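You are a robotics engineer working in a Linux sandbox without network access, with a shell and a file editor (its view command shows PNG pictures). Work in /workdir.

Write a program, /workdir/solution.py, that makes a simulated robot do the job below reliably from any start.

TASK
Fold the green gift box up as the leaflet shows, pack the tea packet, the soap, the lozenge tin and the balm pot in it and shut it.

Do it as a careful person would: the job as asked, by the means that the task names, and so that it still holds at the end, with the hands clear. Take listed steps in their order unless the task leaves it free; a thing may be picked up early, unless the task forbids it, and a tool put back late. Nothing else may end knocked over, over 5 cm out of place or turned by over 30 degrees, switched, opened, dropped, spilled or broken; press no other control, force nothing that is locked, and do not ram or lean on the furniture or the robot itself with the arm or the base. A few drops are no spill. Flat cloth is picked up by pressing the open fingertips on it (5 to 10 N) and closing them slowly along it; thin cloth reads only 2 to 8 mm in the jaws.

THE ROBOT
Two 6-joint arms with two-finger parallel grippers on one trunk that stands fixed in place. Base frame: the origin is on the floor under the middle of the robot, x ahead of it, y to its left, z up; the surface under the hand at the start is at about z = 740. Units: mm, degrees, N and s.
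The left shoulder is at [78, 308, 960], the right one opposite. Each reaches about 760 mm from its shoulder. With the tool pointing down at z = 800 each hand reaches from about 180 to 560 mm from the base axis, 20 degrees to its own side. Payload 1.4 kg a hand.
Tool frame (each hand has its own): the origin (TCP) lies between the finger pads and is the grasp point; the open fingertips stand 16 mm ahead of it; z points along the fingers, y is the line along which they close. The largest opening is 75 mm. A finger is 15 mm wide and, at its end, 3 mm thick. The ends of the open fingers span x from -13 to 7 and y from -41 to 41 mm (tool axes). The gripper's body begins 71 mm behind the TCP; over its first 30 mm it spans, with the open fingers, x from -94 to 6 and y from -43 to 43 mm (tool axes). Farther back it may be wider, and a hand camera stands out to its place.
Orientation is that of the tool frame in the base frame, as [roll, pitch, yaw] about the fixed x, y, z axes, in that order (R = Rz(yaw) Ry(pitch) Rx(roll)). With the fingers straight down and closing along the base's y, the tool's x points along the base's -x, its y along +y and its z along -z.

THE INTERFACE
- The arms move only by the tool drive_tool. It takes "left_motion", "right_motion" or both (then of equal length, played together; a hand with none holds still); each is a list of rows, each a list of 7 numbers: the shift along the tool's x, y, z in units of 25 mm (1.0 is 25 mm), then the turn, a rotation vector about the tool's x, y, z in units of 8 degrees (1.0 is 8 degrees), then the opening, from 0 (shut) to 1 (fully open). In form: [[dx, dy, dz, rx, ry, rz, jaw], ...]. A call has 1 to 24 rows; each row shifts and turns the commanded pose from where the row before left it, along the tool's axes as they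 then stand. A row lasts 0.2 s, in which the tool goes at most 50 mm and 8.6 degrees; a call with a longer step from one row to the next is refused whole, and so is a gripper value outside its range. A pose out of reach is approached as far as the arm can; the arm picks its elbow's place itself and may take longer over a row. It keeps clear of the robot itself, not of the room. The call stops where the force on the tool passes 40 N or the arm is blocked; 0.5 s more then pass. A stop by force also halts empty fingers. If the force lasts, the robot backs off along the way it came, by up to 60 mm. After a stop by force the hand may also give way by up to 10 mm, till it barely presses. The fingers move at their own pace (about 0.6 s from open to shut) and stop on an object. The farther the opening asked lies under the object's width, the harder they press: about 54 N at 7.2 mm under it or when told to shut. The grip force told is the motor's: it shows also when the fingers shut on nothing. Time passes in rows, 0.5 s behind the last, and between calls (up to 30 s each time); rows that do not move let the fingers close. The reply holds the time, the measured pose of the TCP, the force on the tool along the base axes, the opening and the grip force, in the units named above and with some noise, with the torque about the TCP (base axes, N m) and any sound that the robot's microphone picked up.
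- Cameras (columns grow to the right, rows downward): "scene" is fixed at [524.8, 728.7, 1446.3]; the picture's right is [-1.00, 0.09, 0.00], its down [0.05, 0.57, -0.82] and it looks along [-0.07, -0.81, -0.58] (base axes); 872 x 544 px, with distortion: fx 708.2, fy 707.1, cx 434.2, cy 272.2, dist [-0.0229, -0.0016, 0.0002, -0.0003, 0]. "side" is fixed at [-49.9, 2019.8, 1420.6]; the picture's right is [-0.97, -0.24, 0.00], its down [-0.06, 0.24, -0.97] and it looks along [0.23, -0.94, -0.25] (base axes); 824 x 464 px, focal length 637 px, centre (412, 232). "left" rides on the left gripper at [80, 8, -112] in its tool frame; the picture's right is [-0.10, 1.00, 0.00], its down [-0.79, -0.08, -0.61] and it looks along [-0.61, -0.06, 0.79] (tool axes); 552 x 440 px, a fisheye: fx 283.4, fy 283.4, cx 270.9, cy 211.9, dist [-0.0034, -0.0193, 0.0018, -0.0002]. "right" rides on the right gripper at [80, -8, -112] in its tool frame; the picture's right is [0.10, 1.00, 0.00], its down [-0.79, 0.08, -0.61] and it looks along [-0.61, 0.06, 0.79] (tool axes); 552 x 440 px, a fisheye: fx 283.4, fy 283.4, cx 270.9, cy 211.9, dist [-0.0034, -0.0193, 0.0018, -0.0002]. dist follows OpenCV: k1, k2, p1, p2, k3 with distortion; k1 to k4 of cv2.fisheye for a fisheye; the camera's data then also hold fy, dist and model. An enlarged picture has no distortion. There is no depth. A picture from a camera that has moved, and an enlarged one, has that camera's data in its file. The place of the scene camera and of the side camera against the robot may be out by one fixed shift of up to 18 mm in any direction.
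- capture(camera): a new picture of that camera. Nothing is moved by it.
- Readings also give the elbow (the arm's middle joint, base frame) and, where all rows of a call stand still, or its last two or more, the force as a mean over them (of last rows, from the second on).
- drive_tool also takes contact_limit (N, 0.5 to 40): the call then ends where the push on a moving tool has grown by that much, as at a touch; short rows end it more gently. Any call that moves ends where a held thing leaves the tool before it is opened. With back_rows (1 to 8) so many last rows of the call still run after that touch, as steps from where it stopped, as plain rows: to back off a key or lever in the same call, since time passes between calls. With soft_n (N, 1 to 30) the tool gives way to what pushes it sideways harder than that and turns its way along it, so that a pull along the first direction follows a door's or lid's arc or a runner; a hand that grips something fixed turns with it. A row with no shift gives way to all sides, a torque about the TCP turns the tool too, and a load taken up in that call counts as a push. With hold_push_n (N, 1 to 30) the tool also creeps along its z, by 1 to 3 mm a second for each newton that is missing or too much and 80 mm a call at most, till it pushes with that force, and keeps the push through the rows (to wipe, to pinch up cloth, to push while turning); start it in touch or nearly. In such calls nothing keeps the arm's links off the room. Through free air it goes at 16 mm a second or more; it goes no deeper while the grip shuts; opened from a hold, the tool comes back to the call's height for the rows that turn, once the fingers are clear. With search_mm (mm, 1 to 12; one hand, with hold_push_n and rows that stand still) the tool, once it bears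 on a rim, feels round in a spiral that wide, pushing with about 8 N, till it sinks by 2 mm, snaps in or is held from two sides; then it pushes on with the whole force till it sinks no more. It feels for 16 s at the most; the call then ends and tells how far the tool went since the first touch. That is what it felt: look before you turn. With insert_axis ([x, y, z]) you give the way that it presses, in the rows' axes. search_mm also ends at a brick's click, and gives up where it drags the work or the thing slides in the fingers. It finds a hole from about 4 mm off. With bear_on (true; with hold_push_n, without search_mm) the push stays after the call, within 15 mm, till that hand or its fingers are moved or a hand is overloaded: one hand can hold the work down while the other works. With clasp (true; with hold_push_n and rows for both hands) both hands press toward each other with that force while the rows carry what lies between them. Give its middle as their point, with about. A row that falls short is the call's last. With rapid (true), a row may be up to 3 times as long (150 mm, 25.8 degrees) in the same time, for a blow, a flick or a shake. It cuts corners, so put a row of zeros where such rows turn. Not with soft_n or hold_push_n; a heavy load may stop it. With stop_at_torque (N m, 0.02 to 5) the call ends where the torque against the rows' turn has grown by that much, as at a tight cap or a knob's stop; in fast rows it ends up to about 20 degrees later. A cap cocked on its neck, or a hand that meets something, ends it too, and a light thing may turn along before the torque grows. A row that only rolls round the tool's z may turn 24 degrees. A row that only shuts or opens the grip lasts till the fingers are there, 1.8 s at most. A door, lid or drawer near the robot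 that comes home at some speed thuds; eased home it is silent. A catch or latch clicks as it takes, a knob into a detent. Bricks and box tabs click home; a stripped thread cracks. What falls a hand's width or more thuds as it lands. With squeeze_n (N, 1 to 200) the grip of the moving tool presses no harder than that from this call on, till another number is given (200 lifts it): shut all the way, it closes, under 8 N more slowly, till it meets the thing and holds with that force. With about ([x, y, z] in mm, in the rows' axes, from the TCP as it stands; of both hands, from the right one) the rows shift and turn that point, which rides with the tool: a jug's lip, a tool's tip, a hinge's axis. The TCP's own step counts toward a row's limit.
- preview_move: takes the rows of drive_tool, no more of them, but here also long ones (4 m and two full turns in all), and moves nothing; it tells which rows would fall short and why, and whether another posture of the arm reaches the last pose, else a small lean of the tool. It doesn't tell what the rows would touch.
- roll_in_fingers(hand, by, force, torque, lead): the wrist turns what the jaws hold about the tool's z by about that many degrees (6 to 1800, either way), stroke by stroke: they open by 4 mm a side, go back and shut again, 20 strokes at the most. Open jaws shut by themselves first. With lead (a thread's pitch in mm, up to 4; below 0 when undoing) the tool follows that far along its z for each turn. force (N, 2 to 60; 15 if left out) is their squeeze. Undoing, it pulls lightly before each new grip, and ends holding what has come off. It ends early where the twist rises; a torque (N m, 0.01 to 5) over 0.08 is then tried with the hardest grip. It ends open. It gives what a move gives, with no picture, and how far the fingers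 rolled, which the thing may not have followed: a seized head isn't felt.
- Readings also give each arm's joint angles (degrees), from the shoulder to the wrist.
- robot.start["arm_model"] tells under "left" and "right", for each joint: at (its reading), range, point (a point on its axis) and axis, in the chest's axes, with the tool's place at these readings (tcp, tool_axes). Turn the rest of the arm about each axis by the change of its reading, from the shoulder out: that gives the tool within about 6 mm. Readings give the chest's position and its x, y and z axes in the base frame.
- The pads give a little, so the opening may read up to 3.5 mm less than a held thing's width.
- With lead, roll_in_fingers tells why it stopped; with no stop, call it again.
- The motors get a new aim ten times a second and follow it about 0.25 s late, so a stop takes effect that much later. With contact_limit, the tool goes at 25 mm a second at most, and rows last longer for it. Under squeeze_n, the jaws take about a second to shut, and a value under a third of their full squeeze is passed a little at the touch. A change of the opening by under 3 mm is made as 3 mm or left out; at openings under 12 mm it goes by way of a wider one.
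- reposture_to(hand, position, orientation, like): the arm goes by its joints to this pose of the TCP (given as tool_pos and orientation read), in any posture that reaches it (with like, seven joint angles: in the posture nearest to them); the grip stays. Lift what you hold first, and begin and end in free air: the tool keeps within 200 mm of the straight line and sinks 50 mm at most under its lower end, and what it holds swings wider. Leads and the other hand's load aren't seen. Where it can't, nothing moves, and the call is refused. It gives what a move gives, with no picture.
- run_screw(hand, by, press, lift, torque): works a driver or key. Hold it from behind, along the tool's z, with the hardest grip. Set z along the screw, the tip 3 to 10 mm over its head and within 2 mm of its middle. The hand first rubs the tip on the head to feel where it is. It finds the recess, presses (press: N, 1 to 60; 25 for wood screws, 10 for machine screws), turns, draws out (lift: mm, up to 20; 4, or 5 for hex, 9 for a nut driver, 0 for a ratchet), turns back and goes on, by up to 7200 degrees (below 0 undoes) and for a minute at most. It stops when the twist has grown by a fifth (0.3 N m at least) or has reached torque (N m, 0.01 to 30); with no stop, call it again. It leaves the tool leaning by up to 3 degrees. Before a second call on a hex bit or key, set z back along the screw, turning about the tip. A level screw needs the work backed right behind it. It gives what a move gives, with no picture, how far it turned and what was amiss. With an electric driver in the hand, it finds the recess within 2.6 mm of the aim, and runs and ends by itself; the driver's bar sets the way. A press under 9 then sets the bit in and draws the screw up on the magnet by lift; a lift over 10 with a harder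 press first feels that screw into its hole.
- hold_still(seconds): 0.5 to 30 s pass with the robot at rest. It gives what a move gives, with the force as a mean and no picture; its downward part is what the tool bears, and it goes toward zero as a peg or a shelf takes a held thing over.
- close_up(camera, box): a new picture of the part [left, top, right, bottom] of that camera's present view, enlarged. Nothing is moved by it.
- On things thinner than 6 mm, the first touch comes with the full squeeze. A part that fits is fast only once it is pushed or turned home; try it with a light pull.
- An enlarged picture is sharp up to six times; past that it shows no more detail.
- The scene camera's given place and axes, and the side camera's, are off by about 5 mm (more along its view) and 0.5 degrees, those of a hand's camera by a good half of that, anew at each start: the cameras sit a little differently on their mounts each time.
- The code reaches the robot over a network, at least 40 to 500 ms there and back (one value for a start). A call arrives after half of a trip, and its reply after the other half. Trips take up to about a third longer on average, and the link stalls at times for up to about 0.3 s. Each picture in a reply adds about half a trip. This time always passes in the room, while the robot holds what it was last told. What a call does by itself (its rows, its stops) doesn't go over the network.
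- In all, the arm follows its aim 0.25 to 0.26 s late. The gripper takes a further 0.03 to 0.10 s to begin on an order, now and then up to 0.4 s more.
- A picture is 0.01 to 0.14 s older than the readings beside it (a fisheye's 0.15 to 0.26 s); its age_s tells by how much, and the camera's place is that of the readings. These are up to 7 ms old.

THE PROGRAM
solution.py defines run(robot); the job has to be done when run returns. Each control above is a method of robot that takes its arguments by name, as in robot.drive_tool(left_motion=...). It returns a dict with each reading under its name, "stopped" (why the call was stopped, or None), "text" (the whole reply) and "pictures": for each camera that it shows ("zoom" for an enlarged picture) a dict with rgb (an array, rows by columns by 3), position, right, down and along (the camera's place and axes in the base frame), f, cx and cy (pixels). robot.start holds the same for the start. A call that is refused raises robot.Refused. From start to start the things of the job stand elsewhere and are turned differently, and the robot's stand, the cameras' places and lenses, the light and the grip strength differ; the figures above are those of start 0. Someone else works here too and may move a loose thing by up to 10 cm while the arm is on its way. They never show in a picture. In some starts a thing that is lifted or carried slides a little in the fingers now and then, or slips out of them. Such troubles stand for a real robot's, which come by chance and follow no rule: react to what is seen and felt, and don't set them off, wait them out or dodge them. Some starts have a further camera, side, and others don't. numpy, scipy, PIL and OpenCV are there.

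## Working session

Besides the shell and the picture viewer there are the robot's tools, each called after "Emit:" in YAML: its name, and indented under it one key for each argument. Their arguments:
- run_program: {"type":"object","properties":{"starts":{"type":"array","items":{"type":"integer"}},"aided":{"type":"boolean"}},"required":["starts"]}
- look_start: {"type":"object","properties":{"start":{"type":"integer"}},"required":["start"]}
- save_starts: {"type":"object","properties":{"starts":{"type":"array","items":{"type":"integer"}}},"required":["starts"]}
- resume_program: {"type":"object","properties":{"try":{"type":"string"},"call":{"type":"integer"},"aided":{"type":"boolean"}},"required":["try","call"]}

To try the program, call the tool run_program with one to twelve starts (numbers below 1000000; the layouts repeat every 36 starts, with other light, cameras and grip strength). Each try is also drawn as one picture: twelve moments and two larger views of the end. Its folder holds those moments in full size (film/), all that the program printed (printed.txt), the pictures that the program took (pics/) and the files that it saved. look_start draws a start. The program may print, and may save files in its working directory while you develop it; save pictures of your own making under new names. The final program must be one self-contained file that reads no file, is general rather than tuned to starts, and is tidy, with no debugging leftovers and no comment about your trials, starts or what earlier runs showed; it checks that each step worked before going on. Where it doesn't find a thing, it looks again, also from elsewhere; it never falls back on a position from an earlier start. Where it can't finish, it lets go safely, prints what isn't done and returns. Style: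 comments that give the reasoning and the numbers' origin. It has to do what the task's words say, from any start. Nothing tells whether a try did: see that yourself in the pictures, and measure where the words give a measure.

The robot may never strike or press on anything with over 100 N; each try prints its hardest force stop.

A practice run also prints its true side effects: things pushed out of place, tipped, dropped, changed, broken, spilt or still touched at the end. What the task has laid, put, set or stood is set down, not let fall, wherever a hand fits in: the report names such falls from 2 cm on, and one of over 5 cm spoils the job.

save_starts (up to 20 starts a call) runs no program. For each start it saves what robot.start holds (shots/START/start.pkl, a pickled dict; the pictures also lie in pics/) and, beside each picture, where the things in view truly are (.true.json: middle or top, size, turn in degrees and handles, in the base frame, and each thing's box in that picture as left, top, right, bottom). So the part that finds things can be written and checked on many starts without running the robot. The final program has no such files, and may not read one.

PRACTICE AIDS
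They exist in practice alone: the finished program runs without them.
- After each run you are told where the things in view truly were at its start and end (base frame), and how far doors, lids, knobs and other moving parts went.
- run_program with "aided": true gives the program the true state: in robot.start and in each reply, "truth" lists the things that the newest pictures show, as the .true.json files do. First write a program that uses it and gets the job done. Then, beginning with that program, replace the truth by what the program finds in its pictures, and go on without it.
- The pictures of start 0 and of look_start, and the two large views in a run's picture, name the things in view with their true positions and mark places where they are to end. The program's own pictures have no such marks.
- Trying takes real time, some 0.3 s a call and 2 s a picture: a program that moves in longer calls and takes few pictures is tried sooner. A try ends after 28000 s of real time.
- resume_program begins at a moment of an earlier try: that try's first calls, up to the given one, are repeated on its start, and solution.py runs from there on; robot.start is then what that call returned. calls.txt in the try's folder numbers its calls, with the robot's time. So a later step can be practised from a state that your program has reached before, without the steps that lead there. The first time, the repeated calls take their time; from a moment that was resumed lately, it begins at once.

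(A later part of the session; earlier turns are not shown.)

```bash
cd /workdir && cat src/f_fold.py
```

```text
# --------------------------------------------------------------------------
# Folding
# --------------------------------------------------------------------------

def set_after(peak):
    """The angle that a crease keeps of the largest one it had: about half, and 0.6 if held there."""
    return max(0.0, 0.53 * (peak - 4))


def astride(fold, side):
    """Makes way points with one fingertip `foot` mm inside a crease and the other beyond it."""
    panel = PANELS[fold]
    # The fingers are wedges of 37 degrees: set upright, they pass between the front ears.
    aside = turn((0, -18 * ("front" in lineage(fold)), 0), TIP)

    def way(foot, tilt, width, press=0.0):
        standing = stand(panel.hinge + HALF * UP - foot * panel.out, panel.out, tilt, width, side, press)
        return standing._replace(pose=standing.pose @ aside)

    return way


# Which way the tool's y points where it matters: clear of the ears, and of the tuck.
SIDES = {"front": [1], "top": [1], "inner": [1], "right wing": [1], "left wing": [-1]}
# The tray's folds once the tabs are home, as measured on the folded box.
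TRAY = {"front": 89.6, "top": 84, "inner": 96, "right side": 89.3, "left side": 89.3,
        "right front ear": 90, "left front ear": 90}
# The same for the lid, which sinks until its wings stand on the base.
SHUT = {"back": 87.7, "lid": 94.8, "tuck": 85}


class Folder(Bench):
    """The ways of folding the card. Each ends with a look at what it has done."""

    def flap(self, fold):
        """A flap's length, and its angle to the table."""
        panel = PANELS[fold]
        if fold == "inner":
            return 47.5, self.box.angle("top") + self.box.angle("inner")
        if fold == "front":   # the finger meets the far crease of the wall's top
            return 53.0, self.box.angle("front") + 4
        return ((panel.outline - panel.hinge[:2]) @ panel.out[:2]).max(), self.box.angle(fold)

    def straddle(self, fold, foot, tilt):
        """Get the box to where the right hand can tilt astride a crease; gives its way maker."""
        ways = [astride(fold, side) for side in SIDES.get(fold, (1, -1))]
        return self.arrange({way: {self.right: [lifted(way(foot, 0, WIDE), 70), way(foot, 0, WIDE, 20),
                                                way(foot, tilt, 50, 20)]} for way in ways})

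    def see_flap(self, fold, angle, doubt):
        """Look at a flap that has been worked on; what hangs on it may have been bent too."""
        self.box.expect_place()
        for other in FOLDS:
            if fold in lineage(other) and other != "top":
                self.box.expect(other, doubt=8)
            elif "front" in lineage(fold) and "side" in other:   # the hand may have brushed them
                self.box.expect(other, doubt=5)
        self.box.expect(fold, angle, doubt)
        self.look(self.right, scene=True)

    def pinch(self, fold, most):
        """Turn a flap up, to `most` degrees, between a finger on its parent and one behind its edge.

        A low flap only comes up a little and slips off, but keeps a part of
        that, so each pinch gets a better hold than the one before.
        """
        arm, press, squeeze = self.right, 22.0, 14   # pressed harder than pulled, the inner fingertip stays put
        way = self.straddle(fold, 25, 32)
        length, start = self.flap(fold)
        edge = length * max(0, cos(start))
        low = start < 10   # then the outer fingertip has to bear on the table to catch the edge
        first = -2.5 if low else 2
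        foot = min(WIDE - edge - (6 if low else 3), 0.85 * length)
        wide = way(foot if low else min(foot, WIDE - edge - 15), first, WIDE)
        self.hover(arm, wide)
        self.land(arm, lifted(wide, 6))
        landed = way(foot, first, WIDE, press)
        landed = landed._replace(at=pad(-np.sign(landed.at[1]), 30)) if low else landed
        self.play(arm, lifted(landed, 4), *bearing(landed, press), speed=10)
        width, jaw = foot + edge, foot + edge - 32
        self.play(arm, way(foot, first, width, press)._replace(jaw=jaw, at=landed.at), squeeze_n=squeeze)
        # While the edge sticks to the pad, tilting the hand about the inner fingertip
        # turns the flap. Once it leads the hand by 50 degrees it slides, and the jaws shut.
        ways, tilt, lead = [way(foot, 4, width, press)._replace(jaw=jaw)], 4, start
        while tilt < 40 and (lead < 56 or tilt < 24):
            if not arm.reaches(placed(self.box.pose, way(foot, tilt + 4, width, press))):
                break
            tilt += 4
            lead = asin(min(0.95, sin(start - first) + foot * (sin(tilt) - sin(first)) / length))
            width = min(width, foot * cos(tilt) + length * cos(lead))
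            ways.append(way(foot, tilt, width - 4, press)._replace(jaw=jaw))
        self.play(arm, *ways)
        peak = tilt + lead
        if lead > 46 or (lead > 30 and arm.width < jaw + 2):
            # The card and the pads' give take 5 mm of the opening.
            least = np.clip(foot * cos(tilt) + length * cos(most - tilt) + 5, 9, max(9, arm.width))
            self.play(arm, *(way(foot, tilt, w, press) for w in np.linspace(arm.width, least, 8)[1:]), squeeze_n=20)
            peak = tilt + acos((arm.width - 5 - foot * cos(tilt)) / length)
        opening = np.linspace(arm.width, WIDE, int((WIDE - arm.width) / 15) + 2)
        self.play(arm, *(way(foot, tilt, w, 6) for w in opening), way(foot, tilt, WIDE),
                  lifted(way(foot - 8, tilt, WIDE), 15), lifted(way(20, tilt / 2, WIDE), length + 15),
                  lifted(way(foot, 0, WIDE), length + 50))
        kept = (start + set_after(peak)) / 2
        if fold == "inner":   # the stiffer crease next to it takes a sixth
            self.box.expect("top", kept / 6, 4)
            kept *= 5 / 6
        self.see_flap(fold, kept, 8 + abs(set_after(peak) - start) / 4)

    def flatten(self, fold, tilt, hold):
        """Lay a half raised flap over onto its parent, so that it springs back to upright.

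        The hand's `tilt` sets how low the outer fingertip holds it for `hold` seconds.
        """
        arm = self.right
        length, start = self.flap(fold)
        foot = length + 7
        way = self.straddle(fold, foot, 26)
        wide = way(min(foot, WIDE - length * cos(start) - 15), 6, WIDE)
        self.hover(arm, wide)
        self.land(arm, lifted(wide, 6))
        self.play(arm, lifted(way(foot, 8, WIDE), 4), *bearing(way(foot, 8, WIDE), 18), speed=10)
        self.play(arm, *(way(foot, 24, width, 18) for width in range(62, 19, -6)), squeeze_n=25)
        if tilt < 24:
            self.play(arm, way(foot, tilt, 22, 18), way(foot, tilt, 22, 18)._replace(at=TIP))
        self.rig.wait(hold)
        self.play(arm, way(foot, 24, 20, 10), *(way(foot, 24, width, 8) for width in range(30, 76, 9)),
                  way(foot, 16, WIDE), lifted(way(40, 12, WIDE), 20), lifted(way(40, 0, WIDE), length + 50))
        self.see_flap(fold, 90, 8)

    def fold_ear(self, fold, hold, release):
        """Take an ear by its faces and roll the wrist about its upright crease.

        It is held at 165 degrees for `hold` seconds, and let go at `release`
        degrees, since bending it back any farther would undo the crease.
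        """
        box, panel = self.box, PANELS[fold]
        inward = -np.sign(panel.hinge[0]) * X
        corner = -86.3 * inward + panel.hinge[1] * Y
        up = -down(inward, 90 - np.clip(box.angle(panel.parent), 87, 90))
        axis = up * np.cross(panel.out, inward)[2]
        length, start = self.flap(fold)
        # The wrist's range leaves one way round for each ear: the fingers' broad
        # side points to the tip of a right ear, and to the crease of a left one.
        ahead, radius, height = (-panel.out, 30, 22) if fold.startswith("right") else (panel.out, length - 4, 28)
        flat = hand(corner + height * up + radius * panel.out, np.cross(ahead, up), -up)

        def way(angle, jaw=0.0, press=0.0):
            # Pressing down through the ear keeps the box from turning along.
            pose = turn(axis * angle, corner) @ flat
            return Way(pose, jaw, -press * UP, apply(inv(pose), corner - panel.out * max(0, angle) * 0.3))

        keys = [lifted(way(start), 60), way(80), way(165, 0, 14)]
        arm = self.arrange({arm: {arm: keys} for arm in (self.right, self.left)})
        self.park(self.other(arm))
        self.hover(arm, way(start))
        start = box.angle(fold)
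        self.land(arm, way(start, 40))
        self.play(arm, way(start), squeeze_n=40)
        self.play(arm, *(way(angle, 0, 6 + angle / 20) for angle in np.linspace(start, 165, 14)))
        self.rig.wait(hold)
        self.play(arm, *(way(angle, 0, (angle - 70) / 8) for angle in np.linspace(150, release, 4)),
                  way(release), way(release, 30), way(release, 30),
                  lifted(way(release, 30), 45), lifted(way(release, WIDE), 80))
        box.expect_place(doubt=15)
        box.expect(panel.parent)
        box.expect(fold, 80, 20)
        self.look(arm, scene=True)
        self.park(self.left)

    def crease_top(self):
        """Crease the wall's top, which is too narrow to yield before the inner wall does.

        The fingertips clamp the 6 mm strip right at the table, like a folding brake, and tip it.
        """
        arm, press = self.right, 22.0
        way = self.straddle("top", 10, 40)
        self.hover(arm, way(18, 2, WIDE))
        self.land(arm, lifted(way(18, 2, WIDE), 6))
        self.play(arm, *bearing(way(18, 2, WIDE), press), speed=10)
        self.play(arm, way(18, 10, 50, press), way(18, 10, 30, press), squeeze_n=200)
        for hold in (0, 0, 0, 0, 3, 15):   # each round gains on the last, up to 105 degrees
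            self.play(arm, way(18, 0, 24, press), way(8, 0, 12, press), way(1, 0, 2, press)._replace(jaw=0), speed=6)
            self.play(arm, way(1, 40, 2, 14)._replace(jaw=0))
            self.rig.wait(hold + 0.5)
            self.play(arm, way(4, 15, 14), lifted(way(18, 0, 34), 3))
            self.play(arm, *bearing(way(18, 0, 34), press), speed=10)
        self.play(arm, way(18, 0, 34), lifted(way(15, 0, 60), 90), lifted(way(15, 0, WIDE), 100))
        self.box.expect("inner", 40)
        self.see_flap("top", 58, 1)

    def roll_front(self):
        """Stand the front wall up and roll the inner wall over the ears, with the left hand.

        One fingertip follows the wall's outside while the other leads the inner
        wall over and down; the right hand holds the base meanwhile.
        """
        left, right, box = self.left, self.right, self.box
        start = box.angle("front")

        def way(aside, front, radius, lean, width, force=(0, 0), off=2.0):
            at = pad(1, width)
            point = PANELS["front"].hinge + 10 * X - radius * down(Y, 90 - front) + off * down(Y, -front)
            # Leaning sideways gives the reach that is lost as the hand comes upright.
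            tilt = aside * np.clip(1 - lean / 30, 0, 1)
            pose = hand(point, -down(Y, lean + 90), down(Y, lean) * cos(tilt) - X * sin(tilt), at)
            return Way(pose, width, (0, *force), at)

        rolling = [(start, 85, 52, 52, (0, 0), 9), (start, 37, 52, 52, (0, 0), 9), (start + 5, 37, 52, 45),
                   (70, 37, 42, 45, (2, 0)), (90, 37, 30, 45, (4, 0)), (90, 37, 0, 42, (4, -2)),
                   (90, 26, 0, 31, (2, -4)), (90, 18, 0, 19, (1, -2))]
        leaving = [(90, 16, 0, 30, (0, 0), 12), (90, 70, 0, 50, (0, 0), 22), (70, 130, 20, WIDE, (0, 0), 22)]
        pin = stand(np.array([18, 30, HALF]), -Y, 30, 14, 1, 16)
        aside = self.arrange({aside: {left: [way(aside, *key) for key in rolling + leaving], right: [pin]}
                              for aside in (30, 40)})
        first, *rest = (way(aside, *key) for key in rolling)
        self.go(right, placed(box.pose, lifted(pin, 70)))
        self.land(right, lifted(pin, 8))
        self.play(right, *bearing(pin, 16))
        box.expect_place(doubt=4)
        self.hover(left, first)
        self.land(left, first)
        for step in rest:   # the pause after each lets the soft arm catch up
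            self.play(left, step, speed=12, squeeze_n=200)
        # Light strokes down the inner wall draw the tabs over the base and into their
        # slots. A hard squeeze would flatten the wall's top and lift them out.
        clicks = self.rig.clicks
        for lean, squeeze in ((0, 8), (-8, 8), (-8, 8), (-12, 10), (-8, 12), (-12, 16), (-8, 8)):
            if self.rig.clicks < clicks + 2:
                loose = way(aside, 90, 18, lean, 20, off=5 - lean / 2)
                shut = way(aside, 90, 18, lean, 8 - lean / 2, off=1 - lean / 2)._replace(jaw=0)
                self.play(left, loose, speed=12)
                self.play(left, shut, shut, shut, squeeze_n=squeeze)
                self.play(left, *[shut._replace(force=-22 * UP)] * 2)
                self.play(left, shut._replace(jaw=20, force=-16 * UP), loose._replace(force=-10 * UP), loose)
        self.play(left, *(way(aside, *key) for key in leaving), speed=15, squeeze_n=200)
        self.play(right, lifted(pin, 0), lifted(pin, 60))
        self.park(right)
        box.expect_place()
        box.watch_creases("front", "top")
        box.outcomes = [TRAY, {"front": 50, "inner": 55}]   # held, or sprung open again
        self.look(left, scene=True)
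        self.park(left)
        if box.angle("front") > 80:
            self.press_tabs()
        else:   # green against green, these two do not show
            box.expect("top", 58)
            box.expect("inner", 55)

    def press_tabs(self):
        """Press on the wall's top: it takes about 25 N to click the tabs into their slots."""
        arm = self.right
        end = np.array([-2.5, 0, 14.8])   # the middle of the fingers' ends, which slope by 12 degrees
        ways = {side: Way(hand((0, -72, WALL + 2), side * X, -UP, end) @ turn((0, 12, 0), end), 3, -28 * UP, end)
                for side in (1, -1)}
        way = ways[self.arrange({side: {arm: [lifted(way, 40), way]} for side, way in ways.items()})]
        self.hover(arm, way)
        self.land(arm, lifted(way, 8))
        self.play(arm, *bearing(way, 28), way, way)
        self.play(arm, lifted(way, 0), lifted(way._replace(jaw=WIDE), 60))
        self.box.expect_place(doubt=4)
        self.look(arm, scene=True)

    def crease_back(self):
        """Break the crease of the back wall by tipping the empty tray over it.

        Otherwise a push on the lid would bend only the lid's own crease.
        """
        arm, hinge = self.right, PANELS["back"].hinge
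        first = hand((0, -72.6, 24), -Y, down(-X, 33))

        def way(angle, jaw=0.0):
            pose = turn(-X * angle, hinge) @ first
            return Way(pose, jaw, -1.5 * sin(angle) * UP, apply(inv(pose), hinge))

        self.arrange({"back": {arm: [lifted(way(0), 60), way(0), way(40), way(78)]}})
        self.hover(arm, way(0))
        self.land(arm, way(0, 45))
        self.play(arm, way(0), squeeze_n=30)
        tipping = [way(angle) for angle in np.linspace(0, 78, 12)]
        self.play(arm, *tipping)
        self.rig.wait(8)
        self.play(arm, *tipping[::-1], way(0), way(0, 45), way(0, 45), lifted(way(0, 45), 50), lifted(way(0, WIDE), 90))
        self.box.expect_place(doubt=10)
        self.box.expect("back", 32, 10)   # the lid's weight takes a few degrees
        self.box.expect("lid")
        self.look(arm, scene=True)

    def shut_lid(self):
        """Wipe the back wall and the lid over with the right hand; the left leads the tuck in."""
        left, right, box = self.left, self.right, self.box

        def finger(y, z, lean, push=0.0):
            return Way(hand((0, y, z), -Y, down(Y, lean)), 3, push * Y)

        def wiper(back, lid, radius=62, push=0.0, pull=0.0, off=0.0):
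            # One fingertip is on the lid, `radius` from its crease; the other trails
            # it to the middle of the back wall and holds that upright.
            angles = [{"back": back, "lid": lid}.get(fold, 0) for fold in FOLDS]
            pose = panel_poses(np.eye(4), angles)[NAMES.index("lid")]
            point = apply(pose, PANELS["lid"].hinge + (0, radius, -2 - off))
            span = (0, 77, 32) - point
            lean = min(50, heading(span[1], -span[2]) % 360)
            width = np.clip(min(np.linalg.norm(span), (point[2] - 30) / sin(lean)), 3, WIDE)
            at = pad(1, width)
            tool = hand(point, down(-Y, lean + 90), down(-Y, lean) * cos(25) - X * sin(25), at)
            return Way(tool, width, pose[:3, 2] * push - pull * Y, at)

        back, lid = box.angle("back"), box.angle("lid")
        keys = [(back, lid, 120, 0, 0, 20), (back + 5, lid, 120, 0.3, 0, 0), (85, lid, 95, 1, 0, 0),
                (90, max(25, lid), 65, 1.6, 0, 0), (90, max(52, lid), 62, 1.8, 0, 0), (90, 66, 62, 1.8, 0.5, 0)]
        behind, fence = wiper(back, lid, 185, off=20), finger(-80, 25, 45)
        # The side of the finger pushes the tuck level over the front wall.
        leading = [finger(y, z, 20, push) for y, z, push in (
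            (-108, 72, 0), (-101, 71, 0), (-94, 70, 0.2), (-88, 68, 0.5), (-82, 66, 1), (-76, 63, 1.5),
            (-70, 62, 2), (-65, 61, 2.5), (-60, 61, 3))]
        self.arrange({"lid": {right: [behind, wiper(90, 90), *(wiper(*key) for key in keys)],
                              left: [fence, leading[-1]]}})
        self.park(left)
        self.go(right, placed(box.pose, behind))
        self.land(right, wiper(*keys[0]))
        self.hover(left, finger(-102, 25, 45))
        self.land(left, finger(-102, 25, 45))
        self.play(left, fence, speed=10)   # it keeps the box from sliding away
        for a, b in zip(keys, keys[1:]):
            self.play(right, *(wiper(*key) for key in np.linspace(a, b, 5)[1:]), speed=12)
        self.play(left, finger(-120, 35, 45), finger(-115, 72, 20))
        self.rig.settle(left)
        for lefts, rights in (
                (leading, [wiper(90, 68, 62, 1.8, pull) for pull in np.linspace(0.5, 2, 9)]),
                ([finger(-62, 56, 20, 3)], [wiper(90, lid, 62, lid / 4 - 15, 2) for lid in np.linspace(68, 82, 6)]),
                ([finger(-70, 56, 20, 1), finger(-95, 60, 20)], [wiper(90, 85, 62, 5, 1.5)])):
            self.rig.move_both({left: [placed(box.pose, way) for way in lefts],
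                                right: [placed(box.pose, way) for way in rights]}, speed=8)
        self.play(right, wiper(90, 90, 62, 6, 1.5), wiper(90, 90, 62, 10, 1.5), speed=8)
        self.rig.wait(15)   # the creases settle, and then the tuck's friction holds the lid
        free = wiper(90, 90)._replace(pose=shift(0, 10, 8) @ wiper(90, 90).pose)
        self.play(right, wiper(90, 90), free, lifted(free, 90))
        self.play(left, finger(-110, 130, 30)._replace(jaw=WIDE))
        box.watch_creases("back", "lid", "right side", "left side")
        box.expect_place(doubt=10)
        box.outcomes = [SHUT, {"back": 47, "lid": 40}]   # held, or sprung open again
        self.park(right)
        self.look(left, scene=True)
```

```bash
cd /workdir && cat src/g_job.py src/h_run.py src/e2.py src/full.py
```

```text
# --------------------------------------------------------------------------
# Packing, and the whole job
# --------------------------------------------------------------------------

def grip(good, tilt):
    """The open hand across a thing's width, in the thing's axes, 4 mm above its foot."""
    return Way(hand((-5, 0, 4), Y, down(X, tilt)), good.size[1] + 18)


def place_of(good, yaw=0):
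    return shift(*good.place, HALF) @ turn(UP * yaw)


def pick_turn(good, pose, arm, tilt):
    """The best way round to take a thing that lies at a pose, and the slack that leaves."""
    length, width, _ = good.size
    feet = np.array([pose @ turn(UP * yaw) for yaw in range(0, 360, 180 if length > width else 15)])
    way = grip(good, tilt)
    slack = np.minimum(arm.slack(feet @ way.pose), arm.slack(feet @ lifted(way, 85).pose))
    best = (np.minimum(slack, 25) - np.abs(arm.posture(feet @ way.pose)[:, 5]) / 20).argmax()
    return feet[best], slack[best]


class Job(Folder):
    def packing_plans(self, good):
        """The hands, tilts and turns with which a thing can be both taken and put in."""
        # Past 30 degrees the hand's camera would come down on the box's side.
        slacks = {(arm, tilt): pick_turn(good, self.lying[good.name], arm, tilt)[1]
                  for tilt in (15, 22, 8, 30) for arm in (self.right, self.left)}
        least = min(8, max(slacks.values()))
        return {(arm, tilt, yaw): {arm: [lifted(placed(place_of(good, yaw), grip(good, tilt)), height)
                                         for height in (0, 90)]}
                for (arm, tilt), slack in slacks.items() if slack >= least for yaw in (0, 180)}

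    def see_good(self, good, arm, near, reach):
        """A thing's pose from a hand's picture and the scene camera's, or None."""
        around = near + np.array(corners(*[(-reach - 40, reach + 40)] * 2, [0]))
        pictures = self.box.capture(arm), self.box.close_up(around)
        return find_good([self.box.mask_walls(picture, near + 10 * UP) for picture in pictures], good, near, reach)

    def take(self, good, arm, tilt):
        """Grip a thing, looking twice on the way down in case it has been moved; gives its pose."""
        rig, way, width = self.rig, grip(good, tilt), good.size[1]
        # If anything goes wrong from here on, the thing has to be searched for.
        foot, _ = pick_turn(good, self.lying.pop(good.name), arm, tilt)
        self.go(arm, lifted(placed(foot, way._replace(jaw=WIDE)), 70))
        seen = self.see_good(good, arm, foot[:3, 3], 30)
        if seen is None:
            raise Setback(f"the {good.name} is not where it was")
        foot, slack = pick_turn(good, seen, arm, tilt)
        if slack < -10:
            raise Setback(f"the {good.name} lies out of this hand's reach")
        height = 30
        if np.abs(apply(inv(self.box.pose), foot[:3, 3])[:2]).max() < 130:   # in the box or right beside it
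            height, way = WALL + 10, way._replace(jaw=width + 12)
        wide = lifted(placed(foot, way._replace(jaw=WIDE)), height)
        rig.move(arm, *rig.route(arm, wide, wide.pose[2, 3] + 5), speed=15)
        rig.settle(arm)
        # The hand's own picture alone, since only that shares the hand's errors.
        picture = self.box.mask_walls(self.box.capture(arm), foot[:3, 3] + 10 * UP)
        foot, share = fit_good([picture], [likeness(picture, good)], good, foot, 24 * (good.size[0] > width))
        if share < 0.25:
            raise Setback(f"the {good.name} is not between the fingers")
        rig.move(arm, placed(foot, lifted(way, height)), placed(foot, lifted(way, 24)), speed=12)
        rig.settle(arm)
        rig.move(arm, placed(foot, way), speed=6)
        if (arm.pose - arm.way.pose)[2, 3] > 9:
            raise Setback(f"a finger has landed on something beside the {good.name}")
        rig.move(arm, placed(foot, way._replace(jaw=0)), squeeze_n=good.squeeze)
        if not width - 6 < arm.width < width + 4:
            raise Setback(f"the fingers missed the {good.name}")
        return foot

    def bring(self, arm, way):
        """Carry a held thing to above a way point of the base frame, well clear of the walls."""
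        height = TABLE + WALL + 50
        self.rig.move(arm, *self.rig.route(arm, lifted(way, height - apply(way.pose, TIP)[2]), height + TIP[2]),
                      speed=30, holding=True)

    def set_down(self, good, arm, way):
        """Lower a held thing until it bears, at a way point of the base frame, and let go."""
        rig = self.rig
        rig.settle(arm, holding=True)
        rig.move(arm, lifted(way, 24), speed=14, holding=True)
        rig.settle(arm, holding=True)
        rig.move(arm, way, way._replace(force=-2 * UP), speed=6, holding=True)
        # The fingers open only 4 mm a side, to stay clear of the walls and the other goods.
        free = Way(arm.pose, good.size[1] + 8)
        rig.move(arm, free, free, free, lifted(free, WALL), speed=15)
        rig.move(arm, lifted(free._replace(jaw=WIDE), 90))

    def pack(self, good):
        """Take a thing from where it lies and set it down at its place in the box."""
        box = self.box
        if good.name not in self.lying:
            self.locate(good)
        waiting = [good] + [other for other in GOODS if other is not good and other.name in self.lying]
        arm, tilt, yaw = self.arrange(*map(self.packing_plans, waiting))
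        self.park(self.other(arm))
        held = grip(good, tilt)._replace(jaw=0)
        taken, inside = placed(self.take(good, arm, tilt), held), placed(place_of(good, yaw), held)
        try:
            self.bring(arm, placed(box.pose, inside))
            if not self.glance(arm):
                raise Setback("the box is not where it was")
            self.bring(arm, placed(box.pose, inside))
            self.set_down(good, arm, placed(box.pose, inside))
        except Setback:
            if arm.jaw == 0 and arm.width > good.size[1] - 6:   # still held: never let it fall
                self.bring(arm, taken)
                self.set_down(good, arm, taken)
            raise
        box.expect_place(doubt=3)
        self.look(arm)
        seen = self.see_good(good, arm, self.at(*good.place, HALF), 30)
        if seen is not None:
            if fits_place(good, inv(box.pose) @ seen):
                self.packed.add(good.name)
            else:
                self.lying[good.name] = seen

    def raise_flap(self, fold, least, tilt, hold):
        """Bring a side or a wing to stand by itself at `least` degrees."""
        def action():
            if self.box.angle(fold) < 50:
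                self.pinch(fold, 135)
            else:
                self.flatten(fold, tilt, hold)

        self.achieve(lambda: self.box.angle(fold) >= least, action, 12)

    def lift_flap(self, fold, least):
        """Bring a flap to `least` degrees and not far beyond."""
        self.achieve(lambda: self.flap(fold)[1] >= least,
                     lambda: self.pinch(fold, 2 * max(least + 3, self.flap(fold)[1] + 10)), 12)

    def fold_sides(self):
        # The flat ears keep a side from being laid over any farther than gives 85 degrees.
        for fold in ("right side", "left side"):
            self.raise_flap(fold, 79, 24, 8)

    def fold_ears(self, ends=("front", "back")):
        # A front ear has to end in the slit of the double wall; a back ear that
        # stands out would jam the back wall.
        for end in ends:
            least, hold, release = (76, 2, 92) if end == "front" else (84, 12, 106)
            for fold in (f"right {end} ear", f"left {end} ear"):
                self.achieve(lambda: self.box.angle(fold) >= least, lambda: self.fold_ear(fold, hold, release), 5)

    def fold_front(self):
        box = self.box
        if box.locked:
            return
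        if box.angle("front") < 10:
            self.lift_flap("inner", 50)
            self.achieve(lambda: box.angle("top") >= 40 and self.flap("inner")[1] >= 88, self.crease_top, 4)
        self.lift_flap("front", 38)
        self.achieve(lambda: box.angle("front") > 80 and self.rig.clicks >= 2, self.roll_front, 6)
        for fold, angle in TRAY.items():
            box.expect(fold, angle, 0.3)
        box.locked.update(TRAY)

    def fold_lid_flaps(self):
        # The wings have to lean in to miss the sides. The tuck is left springy:
        # pressing on the front wall from inside, it is what keeps the lid shut.
        for fold in ("right wing", "left wing"):
            self.raise_flap(fold, 90, 4, 1)
        self.lift_flap("tuck", 50)
        self.fold_ears(["back"])
        self.achieve(lambda: self.box.angle("back") >= 24, self.crease_back, 3)

    def pack_goods(self):
        for good in GOODS:
            self.achieve(lambda: good.name in self.packed, lambda: self.pack(good), 6)

    def shut(self):
        self.achieve(lambda: self.box.angle("back") > 84 and self.box.angle("back") + self.box.angle("lid") > 176,
                     self.shut_lid, 4)
        self.park(self.left)

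    def steps(self):
        return [("find the blank and the goods", self.survey),
                ("fold the sides up", self.fold_sides),
                ("fold the ears in", self.fold_ears),
                ("fold the front wall and lock its tabs", self.fold_front),
                ("fold the lid's flaps", self.fold_lid_flaps),
                ("pack the goods", self.pack_goods),
                ("shut the box", self.shut)]


def fits_place(good, pose):
    """Whether a thing (box's axes) lies on the base, clear of the others' places and of the lid's flaps."""
    outline = apply(pose, good_outline(good)[0])[:, :2]
    return (pose[2, 3] < 12 and (np.abs(outline) < (72, 62)).all()
            and (np.abs(outline - good.place) < np.divide(good.size[:2], 2) + (10, 8)).all())



def run(robot):
    job = Job(robot)
    steps = job.steps()
    for index, (_, step) in enumerate(steps):
        try:
            step()
        except (Trouble, robot.Refused) as trouble:
            with suppress(Trouble, robot.Refused):
                job.withdraw()
            print(f"Stopped because {trouble}. Not done: {'; '.join(what for what, _ in steps[index:])}.")
            return
    print("The box is folded, packed and shut.")
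def script(j):
    global VERBOSE,TRUTH,SNAP_AT
    VERBOSE=TRUTH=True; SNAP_AT=['shut_%d'%i for i in range(30,90)]
    mb=Rig.move_both
    def move_both(s,paths,*a,**k):
        if len(paths)==2:
            n=max(map(len,paths.values()))
            for i in range(0,n,3): mb(s,{a_:w[i:i+3] or w[-1:] for a_,w in paths.items()},*a,**k); note('both',True,(j.left,j.right))
        else: mb(s,paths,*a,**k)
    Rig.move_both=move_both
    j.shut_lid()
FIRST,LAST_STEP=0,7
def script(j):
    for what,step in j.steps()[FIRST:LAST_STEP]:
        step()
        if step==j.survey: log(j.rig.robot.n,'room',round(heading(*j.table[:2,0])),*np.r_[j.room].astype(int))
```

```bash
cd /workdir && cat src/e_bench.py
```

```text
# --------------------------------------------------------------------------
# The workplace: looking, getting about, and keeping the box within reach
# --------------------------------------------------------------------------

X, Y = np.eye(3)[:2]
WALL = 48.4   # the box's height


def pad(side, width):
    """The tip of one finger's pad (tool axes); side is +1 or -1 along the tool's y."""
    return TIP + [0, side * width / 2, 0]


def hand(point, closing, pointing=-UP, at=TIP):
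    """The tool's pose with its point `at` at a point, and its y and z as given."""
    x = unit(np.cross(closing, pointing))
    return frame(x, np.cross(unit(pointing), x), unit(pointing), point) @ shift(*-np.asarray(at))


def down(toward, tilt):
    """The direction that leans from straight down toward a level one."""
    return toward * sin(tilt) - UP * cos(tilt)


def stand(foot, toward, tilt, width, side, press=0.0):
    """One fingertip at `foot`; the other lies `toward` from it, raised by a tilt of the hand."""
    at = pad(-side, width)
    return Way(hand(foot, side * down(toward, tilt + 90), down(toward, tilt), at), width, -press * UP, at)


def bearing(way, press):
    """Way points that land on a way point lightly, and then press."""
    return [way._replace(force=-part * UP) for part in (0, 3, 3, press)]


def leaning(arm, point, roll=0.0, least=0):
    """The most upright open hand that the arm can hold at a point, leaning away from the shoulder."""
    out = arm.outward(point)
    upright = hand(point, turn(UP * (90 + roll))[:3, :3] @ out)
    poses = np.array([turn(np.cross(out, UP) * tilt, point) @ upright for tilt in range(least, 61, 5)])
    return Way(poses[np.minimum(arm.slack(poses), 30).argmax()], WIDE)


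class Bench:
    """The robot at the table. Way points are in the box's axes unless a method says otherwise."""

    def __init__(self, robot):
        self.rig = Rig(robot)
        self.left, self.right = self.rig.arms
        self.box = Tracker(self.rig)
        self.lying = {}   # where each of the goods was last seen outside the box
        self.packed = set()

    def at(self, x, y, z=0.0):
        """A point of the box in the base frame."""
        return apply(self.box.pose, (x, y, z))

    def clearance(self):
        """A height at which the fingertips pass over the box and the goods."""
        return max(self.box.outline()[:, 2].max(), TABLE + 30) + 40

    def go(self, arm, way):
        """Travel to a way point in the base frame."""
        self.rig.move(arm, *self.rig.route(arm, way, self.clearance()), speed=45)

    def play(self, arm, *ways, **options):
        self.rig.move(arm, *(placed(self.box.pose, way) for way in ways), **options)

    def hover(self, arm, way):
        """Go above a way point with open fingers, and check the box from there."""
        way, before = placed(self.box.pose, way), self.box.outline()
        self.go(arm, lifted(way._replace(jaw=WIDE), self.clearance() - way.pose[2, 3]))
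        self.look(arm)
        if np.linalg.norm(self.box.outline() - before, axis=1).max() > 20:
            raise Setback("the box is not as it was seen before")

    def land(self, arm, way):
        """Come down to a way point that is still in free air."""
        self.rig.settle(arm)
        self.play(arm, way, speed=25)
        self.rig.settle(arm)

    def park(self, arm):
        """Take a hand out of the other's way and out of the scene camera's view of the work."""
        rest = leaning(arm, arm.points[0] * [1, 1, 0] + [230, 60 if arm is self.left else -130, TABLE + 200])
        if gap(arm.way.pose, rest.pose)[0] > 1:
            self.go(arm, rest)

    def view(self, arm, target, roll=0.0, tilt=0, height=110.0):
        """Bring the hand's camera to where it looks at a point of the base frame."""
        # The camera looks ahead by about 35 degrees, and 560 mm is an easy reach.
        back = max(0.7 * (height - 110), np.linalg.norm((target - arm.points[0])[:2]) - 560)
        self.go(arm, leaning(arm, target + UP * height - arm.outward(target) * back, roll, tilt))

    def glance(self, *arms, scene=False):
        """Bring the box's state up to date without moving; False where it isn't found."""
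        if self.box.look(*arms, scene=scene):
            return True
        self.box.expect_place(doubt=40)   # someone may have moved it by 100 mm
        return self.box.look(*arms, scene=True)

    def look(self, *arms, scene=False):
        """Glance at the box; where that fails, search for it from above."""
        if self.glance(*arms, scene=scene):
            return
        self.withdraw()
        for roll in (0, 70, -70):
            self.view(self.right, self.at(0, 60), roll, height=220)
            if self.box.look(self.right, scene=True):
                raise Setback("the box had to be searched for")
        raise Trouble("the box is lost from sight")

    def withdraw(self):
        """Let go and take both hands away."""
        for arm in self.rig.arms:
            free = Way(arm.pose, min(WIDE, max(20, arm.width + 8)))
            rise = max(0.0, self.clearance() - free.pose[2, 3])
            for ahead in (0, 30):   # close to the trunk a hand can only rise away from it
                with suppress(Setback):
                    self.rig.move(arm, free, free, placed(shift(ahead, 0, rise), free), speed=20)
                    break
        for arm in self.rig.arms:
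            with suppress(Setback):
                self.park(arm)

    def achieve(self, done, action, tries):
        """Repeat an action until it is seen to have worked."""
        for _ in range(tries):
            if done():
                return
            try:
                action()
            except Setback as setback:
                print("Trying again:", setback)
                self.withdraw()
                self.box.expect_place(doubt=15)
                with suppress(Setback):
                    self.view(self.right, self.at(0, 30), height=170)
                    self.look(self.right, scene=True)
        if not done():
            raise Trouble(f"it did not come right in {tries} tries")

    def overviews(self):
        """Pairs of pictures, a hand's from above and the scene camera's, that cover the table."""
        self.park(self.left)
        self.park(self.right)
        scene = self.box.capture()
        for arm, y, roll in ((self.left, 100, 0), (self.right, -120, 0), (self.left, 200, -40),
                             (self.right, 20, 40), (self.right, -300, 0)):
            self.park(self.other(arm))
            self.view(arm, np.array([440, y, TABLE]), roll, height=220)
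            yield [self.box.capture(arm), scene]

    def locate(self, *goods):
        """Find goods that lie anywhere before the robot."""
        for pictures in self.overviews():
            found = {good.name: find_good(pictures, good, np.array([420, 0, BOARD]), 380) for good in goods}
            self.lying.update({name: pose for name, pose in found.items() if pose is not None})
            goods = [good for good in goods if found[good.name] is None]
            if not goods:
                return
        raise Trouble(f"the {goods[0].name} is not to be seen")

    def survey(self):
        """Find the blank, the goods and the free part of the table."""
        box = self.box
        if not any(box.find_flat_blank(picture) > 0.3 and box.learn([picture])
                   for pictures in chain([[box.capture()]], self.overviews()) for picture in pictures):
            raise Trouble("the blank is not to be seen")
        # Views in several postures of the wrists teach the hands' errors.
        pictures = []
        for arm, views in ((self.right, ((0, 120, 0, 0), (60, 0, 75, 0), (60, 180, -75, 25))),
                           (self.left, ((60, -170, 0, 0), (0, -150, -60, 0)))):
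            self.park(self.other(arm))
            for x, y, roll, tilt in views:
                with suppress(Setback):
                    self.view(arm, self.at(x, y), roll, tilt)
                    self.look(arm, scene=bool(roll))   # a hand's first view may be 40 mm off the scene's
                    pictures += box.latest
        self.locate(*GOODS)
        self.park(self.left)
        box.place_cameras(*pictures)
        middles = np.array([pose[:3, 3] for pose in self.lying.values()])
        normal, edge = find_edge(pictures, np.vstack([box.outline(), middles]))
        # Free is the strip between the table's edge and the far side of the blank
        # or the goods, up to the board, which ends 55 mm from a thing's middle.
        self.table = np.array([normal, np.cross(UP, normal)]).T
        blank, goods = box.outline() @ self.table, middles @ self.table
        self.room = (np.array([edge, blank[:, 1].min() - 60]),
                     np.array([max(blank[:, 0].max(), goods[:, 0].max()) + 10, goods[:, 1].min() - 55]))

    def other(self, arm):
        return self.left if arm is self.right else self.right

    def slack(self, places, plan):
        """For each place of the box, the millimetres to spare in reach and room.

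        A plan gives for each arm the way points that it has to reach.
        """
        slacks, low = [], []
        for arm, ways in plan.items():
            for way in ways:
                slacks.append(arm.slack(places @ way.pose, arm.strain(placed(self.box.pose, way))))
                tips = apply(way.pose, [pad(side, way.jaw + 10) for side in (1, -1)])
                low += [tip for tip in tips if tip[2] < 10]

        def spots(points):
            return (np.array(points) @ places[:, :3, :3].transpose(0, 2, 1) + places[:, None, :3, 3]) @ self.table

        # Flaps may hang over the table's edge; the base, the lid's middle and fingertips may not.
        borne = spots([*corners((-70, 70), (-70, 70), [0]), (0, 250, 0), *low])
        whole = spots([*apply(inv(self.box.pose), self.box.outline()), *low])
        return np.min([*slacks, (borne - self.room[0]).min((1, 2)), (self.room[1] - whole).min((1, 2))], 0)

    def arrange(self, *needs):
        """Move the box, if need be, to where one plan of each need can be carried out.

        A need is a dict of plans. Gives the key of the first need's best plan.
        """
        def slack(places):
            return np.min([np.max([self.slack(places, plan) for plan in need.values()], 0) for need in needs], 0)

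        here = self.box.pose[None]
        if slack(here) < 6:
            grips = [way for way in self.handles() if self.right.slack(here @ way.pose) > 0]
            steps = np.array(corners(*[range(-180, 181, 12)] * 2, range(-70, 71, 5) if grips else [0]))
            places = lying(*(steps + self.box.state[Tracker.PLACE]).T)
            room = self.slack(places, {})
            roomy = room >= min(0, room.max() - 15)
            places, spare = places[roomy], slack(places[roomy])
            if grips:
                spare = np.minimum(spare, np.max([self.right.slack(places @ way.pose) + 15 for way in grips], 0))
            best = (np.minimum(spare, 25) - 0.03 * np.linalg.norm(steps[roomy] * [1, 1, 2], axis=1)).argmax()
            if spare[best] > slack(here) + 8:   # a smaller gain is lost in the move's own error
                self.carry(places[best], grips) if grips else self.slide(places[best])
        return max(needs[0], key=lambda key: min(20, self.slack(self.box.pose[None], needs[0][key])))

    def slide(self, goal):
        """Draw the blank over the table under a fingertip, which cannot turn it."""
        arm, box = self.right, self.box
        across = np.cross(UP, arm.outward(self.at(0, 30))) @ box.pose[:3, :3]
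        way = stand(np.array([0, 30, HALF]), across, 0, 10, 1)
        self.go(arm, placed(box.pose, lifted(way, 70)))
        self.land(arm, lifted(way, 8))
        # The pad grips the card better than the table does, which takes 0.75 of the press.
        force = 6 * (0.75 * unit((goal - box.pose)[:3, 3]) - UP)
        self.play(arm, *bearing(way, 6))
        self.rig.move(arm, *(placed(pose, way)._replace(force=force) for pose in (box.pose, goal)), speed=12)
        box.expect_place(shift(*(arm.pose - arm.way.pose)[:3, 3]) @ goal, 15)
        self.rig.move(arm, Way(arm.pose), lifted(Way(arm.pose, WIDE), 100))
        self.look(arm, scene=True)

    def handles(self):
        """Ways for the open hand to stand astride a raised side, the nearer side first."""
        height = 28 if self.packed else 18   # above the goods
        return [Way(hand(PANELS[fold].hinge + height * UP, side * X, down(Y, tilt)), 40)
                for fold in ("right side", "left side") if self.box.angle(fold) > 70
                for tilt in (0, 15, -15) for side in (1, -1)]

    def carry(self, goal, grips):
        """Move the box by one of its sides."""
        arm, box = self.right, self.box
        free = max(grips, key=lambda way: min(10, *arm.slack(np.array([box.pose, goal]) @ way.pose)))
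        self.park(self.left)
        self.hover(arm, free)
        self.land(arm, free)
        self.play(arm, free._replace(jaw=0), squeeze_n=20)
        self.rig.move(arm, placed(goal, free._replace(jaw=0)), speed=15, spin=4)
        box.expect_place(goal, 12)
        self.play(arm, free, free, lifted(free, 40), lifted(free._replace(jaw=WIDE), 90))
        self.look(arm, scene=True)
```

```bash
cd /workdir && cat src/a_core.py
```

```text
"""Fold the gift box, pack the four goods and shut it."""
import re
from collections import namedtuple
from contextlib import suppress
from itertools import chain

import cv2
import numpy as np
from scipy.optimize import least_squares
from scipy.spatial.transform import Rotation

TABLE = 740.0   # height of the table top, from the task
HALF = 0.8      # half the card's thickness: the jaws read 1.6 mm on it
UP = np.array([0.0, 0.0, 1.0])


class Trouble(Exception):
    """A step could not be done; the text says why."""


class Setback(Trouble):
    """A move went wrong in a way that another try may mend."""


# --------------------------------------------------------------------------
# Poses (4 x 4 matrices; mm and degrees)
# --------------------------------------------------------------------------

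def unit(v):
    v = np.asarray(v, float)
    return v / (np.linalg.norm(v, axis=-1, keepdims=True) + 1e-12)


def sin(degrees):
    return np.sin(np.radians(degrees))


def cos(degrees):
    return np.cos(np.radians(degrees))


def acos(value):
    return np.degrees(np.arccos(np.clip(value, -1, 1)))


def asin(value):
    return 90 - acos(value)


def heading(x, y):
    return np.degrees(np.arctan2(y, x))


def wrap(degrees, period=360.0):
    return (degrees + period / 2) % period - period / 2


def shift(x, y, z):
    pose = np.eye(4)
    pose[:3, 3] = x, y, z
    return pose


def turn(vector, about=(0, 0, 0)):
    """The turn by a rotation vector about a point."""
    pose = np.eye(4)
    pose[:3, :3] = cv2.Rodrigues(np.radians(np.asarray(vector, float)))[0]
    pose[:3, 3] = about - pose[:3, :3] @ about
    return pose


def lying(x, y, yaw):
    """The pose of card on the table, or a stack of them."""
    pose = np.tile(shift(0, 0, TABLE + HALF), np.shape(yaw) + (1, 1))
    pose[..., 0, :] = np.stack([cos(yaw), -sin(yaw), 0 * yaw, x], -1)
    pose[..., 1, :] = np.stack([sin(yaw), cos(yaw), 0 * yaw, y], -1)
    return pose


def turn_of(pose):
    return Rotation.from_matrix(pose[:3, :3]).as_rotvec(degrees=True)


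def frame(x, y, z, origin=(0, 0, 0)):
    """The pose with these axes, made square since given axes are rounded."""
    u, _, v = np.linalg.svd(np.column_stack([x, y, z]))
    pose = shift(*origin)
    pose[:3, :3] = u @ v
    return pose


def inv(pose):
    return np.linalg.inv(pose)


def apply(pose, points):
    return np.asarray(points, float) @ pose[:3, :3].T + pose[:3, 3]


def between(a, b, part):
    pose = a @ turn(turn_of(inv(a) @ b) * part)
    pose[:3, 3] += (b - a)[:3, 3] * part
    return pose


def gap(a, b):
    """Distance and angle between two poses."""
    return np.linalg.norm((b - a)[:3, 3]), np.linalg.norm(turn_of(inv(a) @ b))


def nudge(values, about=(0, 0, 0)):
    """A small shift (first three values) and turn (last three)."""
    return shift(*values[:3]) @ turn(values[3:], about)


def twists(points, directions):
    """Per degree about each axis: how the origin shifts, and the turn in radians."""
    spin = np.radians(np.atleast_2d(directions))
    return np.hstack([np.cross(points, spin), spin])


def nudge_twists(about):
    return np.vstack([np.eye(3, 6), twists(about, np.eye(3))])


# --------------------------------------------------------------------------
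# The arms
# --------------------------------------------------------------------------

TIP = np.array([3.0, 0.0, 16.0])   # foremost point of the rounded fingertips
WIDE = 75.0                        # largest opening
WORK = np.array([400.0, -200.0, TABLE])   # any point amid the work: pivot of corrections

# A point of a path: the tool's true pose, the opening (None: as before), and
# the force that the point `at` of the tool is to exert there.
Way = namedtuple("Way", "pose jaw force at", defaults=(None, (0, 0, 0), TIP))


def placed(pose, way):
    """A way point that is given in the axes of `pose`, in the axes outside it."""
    return way._replace(pose=pose @ way.pose, force=pose[:3, :3] @ way.force)


def lifted(way, height):
    """The way point in free air that far above a given one."""
    return Way(shift(0, 0, height) @ way.pose, way.jaw, at=way.at)


class Arm:
    """One arm: its kinematics, its errors, and what it was last told."""

    JOINTS = [0, 1, 3, 4, 5, 6]   # the third of the seven readings is always zero
    # Nm per radian, from the joints' lag against the force read while pressing:
    # 80 and 10 in the motors, less a tenth for the links' own give.
    STIFFNESS = np.array([73.0, 73, 72, 9.5, 8.8, 8.8])
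    # Degrees by which friction leaves each joint short of its command.
    FRICTION = np.array([0.2, 0.35, 0.3, 0.3, 0.2, 0.25])
    # Facing ahead with the upper arm upright and the hand straight down.
    SQUARE = np.array([0.0, 0, 90, 90, 90, 0])

    def __init__(self, name, start):
        self.name = name
        model = start["arm_model"][name]
        chest = np.round(start["chest position"])
        self.home = np.array(model["at"])[self.JOINTS]
        self.limits = np.array(model["range"], float)[self.JOINTS].T
        self.limits[0, 2] = 24   # the elbow is straight at 14; keep some bend in hand
        self.limits[1, 3] = 81   # the wrist may meet its stop 7 degrees before the given one
        self.points = np.array(model["point"])[self.JOINTS] + chest
        self.axes = unit(np.array(model["axis"])[self.JOINTS])
        self.tool = frame(*model["tool_axes"], np.array(model["tcp"]) + chest)
        tool, (_, shoulder, elbow, wrist, cross, _), axes = self.chain(self.SQUARE)
        self.mirror = np.sign(axes[0, 2])   # the left arm's joints count the other way round
        self.shoulder = shoulder - self.points[0]
        self.links = np.linalg.norm(elbow - shoulder), np.linalg.norm(wrist - elbow), wrist[2] - cross[2]
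        self.crook = heading(*(wrist - elbow)[::2])
        self.cross = apply(inv(tool), wrist - UP * self.links[2])   # where the last two axes meet
        self.offsets = np.zeros(6)   # true joint angles less their readings
        self.footing = np.eye(4)     # what is left of the error beside those
        self.note(start)
        self.restart()
        self.jaw = min(WIDE, self.width)

    def chain(self, joints):
        """The tool's pose, and a point and the direction of each joint's axis."""
        pose, points, axes = np.eye(4), [], []
        for point, axis, angle in zip(self.points, self.axes, joints - self.home):
            points.append(apply(pose, point))
            axes.append(pose[:3, :3] @ axis)
            pose = pose @ turn(axis * angle, point)
        return pose @ self.tool, np.array(points), np.array(axes)

    def solve(self, pose):
        """Joint angles for a pose, or for a stack of them, whatever their limits.

        Beyond the arm's length the elbow's angle falls on by a degree per millimetre.
        """
        upper, fore, drop = self.links
        x, y, z = (pose[..., :3, :3] @ self.cross + pose[..., :3, 3] - self.points[0]).T
        facing = heading(x, y)
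        ahead = Rotation.from_rotvec(np.multiply.outer(-facing, UP), degrees=True)
        pitch, lean, roll = (ahead * Rotation.from_matrix(pose[..., :3, :3] * [-1, 1, -1])
                             ).as_euler("YXZ", degrees=True).T
        out = np.hypot(x, y) + drop * sin(pitch) - self.shoulder[0]
        up = z + drop * cos(pitch) - self.shoulder[2]
        span = np.hypot(out, up)
        bend = acos((span ** 2 - upper ** 2 - fore ** 2) / (2 * upper * fore))
        elbow = bend + self.crook - np.maximum(0, span - upper - fore)
        bend = np.maximum(bend, self.limits[0, 2] - self.crook)
        lift = heading(up, out) - heading(upper + fore * cos(bend), fore * sin(bend))
        return np.stack([self.mirror * facing, lift, elbow, pitch - lift - bend - self.crook + 180,
                         90 - self.mirror * lean, -self.mirror * roll], -1)

    def note(self, reply):
        """Take in the readings of a reply."""
        self.reading = shift(*reply[self.name + "_tool_pos"])
        self.reading[:3, :3] = Rotation.from_euler(
            "xyz", reply[self.name + "_orientation"], degrees=True).as_matrix()
        self.joints = self.solve(self.reading)
        self.width = reply[self.name + "_gripper_width"]
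        self.grip = reply[self.name + "_finger_force"]
        self.force = np.array(reply[self.name + "_wrist_force"])

    def restart(self):
        """At the start and after a stop the commanded pose is the measured one."""
        self.command = self.reading
        self.drag = np.zeros(6)   # the friction that the command makes up for
        self.way = Way(self.pose)

    def level_with(self, part):
        """At rest in free air: put that part of the tool's lag down to the command.

        Rows are relative and the command itself is never told, so this both
        keeps the reckoning of it true and makes the next move take out the lag.
        """
        self.command = between(self.command, self.chain(self.joints + self.drag)[0], part)

    @property
    def pose(self):
        return self.footing @ self.chain(self.joints + self.offsets)[0]

    def posture(self, pose):
        """The joints' readings at which the tool truly has a pose."""
        return self.solve(inv(self.footing) @ pose) - self.offsets

    def levers(self, way):
        """Each joint's torque (N m) per newton along each axis."""
        pose, points, axes = self.chain(self.solve(way.pose))
        return np.cross(axes, apply(pose, way.at) - points) / 1000

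    def strain(self, way):
        """The joints are springs: degrees to command beyond their place for a force."""
        return np.degrees(self.levers(way) @ way.force / self.STIFFNESS)

    def slack(self, poses, strain=0.0):
        """About how many millimetres the tool could stray from each pose within the joints' limits."""
        joints = self.posture(poses)
        margins = np.minimum(joints + np.minimum(strain, 0) - self.limits[0],
                             self.limits[1] - joints - np.maximum(strain, 0))
        margins[..., 2] -= 12   # a nearly straight elbow's friction is read as a large force
        # What the gripper's body and its camera keep from the beam that bears the
        # shoulders: fitted to the answers of preview_move.
        trunk = [np.linalg.norm(np.maximum(0, np.abs(poses[..., :2, :] @ part) - (60, 373)), axis=-1) - least
                 for part, least in (((-40, 0, -70, 1), 183), ((80, 0, -112, 1), 128))]
        return np.min([(margins * [3, 3, 1, 3, 3, 3]).min(-1), *trunk], 0)

    def reaches(self, *ways):
        return all(self.slack(way.pose, self.strain(way)) > 3 for way in ways)

    def outward(self, point):
        """The level direction from this arm's shoulder to a point."""
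        return unit((point - self.points[0]) * [1, 1, 0])

    def aim(self, way):
        """Go on to a way point; gives the pose to command for it."""
        joints = self.posture(way.pose)
        self.drag = np.clip(self.drag + joints - self.posture(self.way.pose), -self.FRICTION, self.FRICTION)
        self.way, self.jaw = way, way.jaw
        return self.chain(np.clip(joints + self.strain(way) + self.drag, *self.limits))[0]

    def steps(self, ways, speed, spin):
        """Way points one row apart, at most `speed` mm and `spin` degrees."""
        last, steps = self.way._replace(jaw=self.jaw), []
        for way in ways:
            way = way._replace(jaw=last.jaw if way.jaw is None else way.jaw)
            far, angle = gap(last.pose, way.pose)
            # The joints take up a load at different paces: over 6 N a row the tip skids.
            push = np.linalg.norm(np.subtract(way.force, last.force))
            count = max(1, int(np.ceil(max(far / speed, angle / spin, push / 6) - 1e-6)))
            for part in np.arange(1, count + 1) / count:
                steps.append(Way(between(last.pose, way.pose, part), *(
                    np.multiply(a, 1 - part) + np.multiply(b, part) for a, b in zip(last[1:], way[1:]))))
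            last = way
        return steps


class Rig:
    """Moves the arms along paths given as true poses."""

    def __init__(self, robot):
        self.robot = robot
        self.left, self.right = (Arm(name, robot.start) for name in ("left", "right"))
        self.arms = (self.left, self.right)
        self.clicks = 0   # as heard by the microphone

    def note(self, reply):
        for arm in self.arms:
            arm.note(reply)
        self.clicks += reply["text"].count("click")

    def wait(self, seconds):
        self.note(self.robot.hold_still(seconds=seconds))

    def move(self, arm, *ways, **options):
        self.move_both({arm: ways}, **options)

    def move_both(self, paths, speed=40.0, spin=8.0, holding=False, **options):
        """Play the arms' paths together; a stop is a setback."""
        steps = {arm: arm.steps(ways, speed, spin) for arm, ways in paths.items()}
        rows, step_of_row = {arm: [] for arm in paths}, []
        for index in range(max(map(len, steps.values()))):
            aims = {arm: arm.aim(ways[min(index, len(ways) - 1)]) for arm, ways in steps.items()}
            # The interface refuses rows of over 50 mm or 8.6 degrees.
            parts = 1 + int(max(np.divide(gap(arm.command, aims[arm]), (49, 8.5)).max()
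                                for arm in paths))
            step_of_row += [index] * parts
            for arm in paths:
                for left in range(parts, 0, -1):
                    pose = between(arm.command, aims[arm], 1 / left)
                    step, arm.command = inv(arm.command) @ pose, pose
                    row = np.r_[step[:3, 3] / 25, turn_of(step) / 8, np.clip(arm.jaw / WIDE, 0, 1)]
                    rows[arm].append(row.tolist())
        for first in range(0, len(step_of_row), 24):
            motions = {arm.name + "_motion": rows[arm][first:first + 24] for arm in paths}
            reply = self.robot.drive_tool(**motions, **options)
            self.note(reply)
            if reply["stopped"] or "out of reach" in reply["text"]:
                idle = {arm: [arm.way] for arm in self.arms if np.any(arm.way.force)}
                for arm in self.arms:
                    arm.restart()
                slip = re.search(r"row (\d+).*left the tool", reply["text"])
                if holding or not slip:
                    raise Setback(reply["stopped"] or "a hand fell short of its way")
                # Card that gives way between the fingers is told as lost, too.
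                done = step_of_row[:first + int(slip[1])][-1] + 1
                rest = {arm: ways[done:] or ways[-1:] for arm, ways in steps.items()}
                return self.move_both({**idle, **rest}, speed, spin, **options)

    def settle(self, arm, **options):
        """In free air: take out what the tool still lies off its way point."""
        for _ in range(3):
            if gap(arm.pose, arm.way.pose)[0] < 1.5:
                return
            arm.level_with(0.75)   # the rest may be friction, which changes sign
            self.move(arm, arm.way, **options)

    def route(self, arm, goal, height):
        """From rest in free air: way points up to `height`, across and down to the goal."""
        arm.level_with(1.0)
        ends = [shift(0, 0, max(0.0, height - pose[2, 3])) @ pose for pose in (arm.way.pose, goal.pose)]
        here, there = map(arm.solve, ends)
        ways = [Way(ends[0])] if ends[0][2, 3] > arm.way.pose[2, 3] + 1 else []
        # Turning as the joints would keeps the wrist's roll within its range.
        count = 1 + int(np.abs(there - here).max() / 40)
        for part in np.arange(1, count + 1) / count:
            pose = arm.chain(here + (there - here) * part)[0]
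            if ends[0][2, :3] @ ends[1][2, :3] > cos(3):   # equally tilted ends: a load stays level
                up = pose[:3, :3] @ ends[1][2, :3]
                pose = turn(unit(np.cross(up, UP)) * acos(up[2])) @ pose
            pose[:3, 3] = between(*ends, part)[:3, 3]
            ways.append(Way(pose, goal.jaw))
        return ways + [goal]
```

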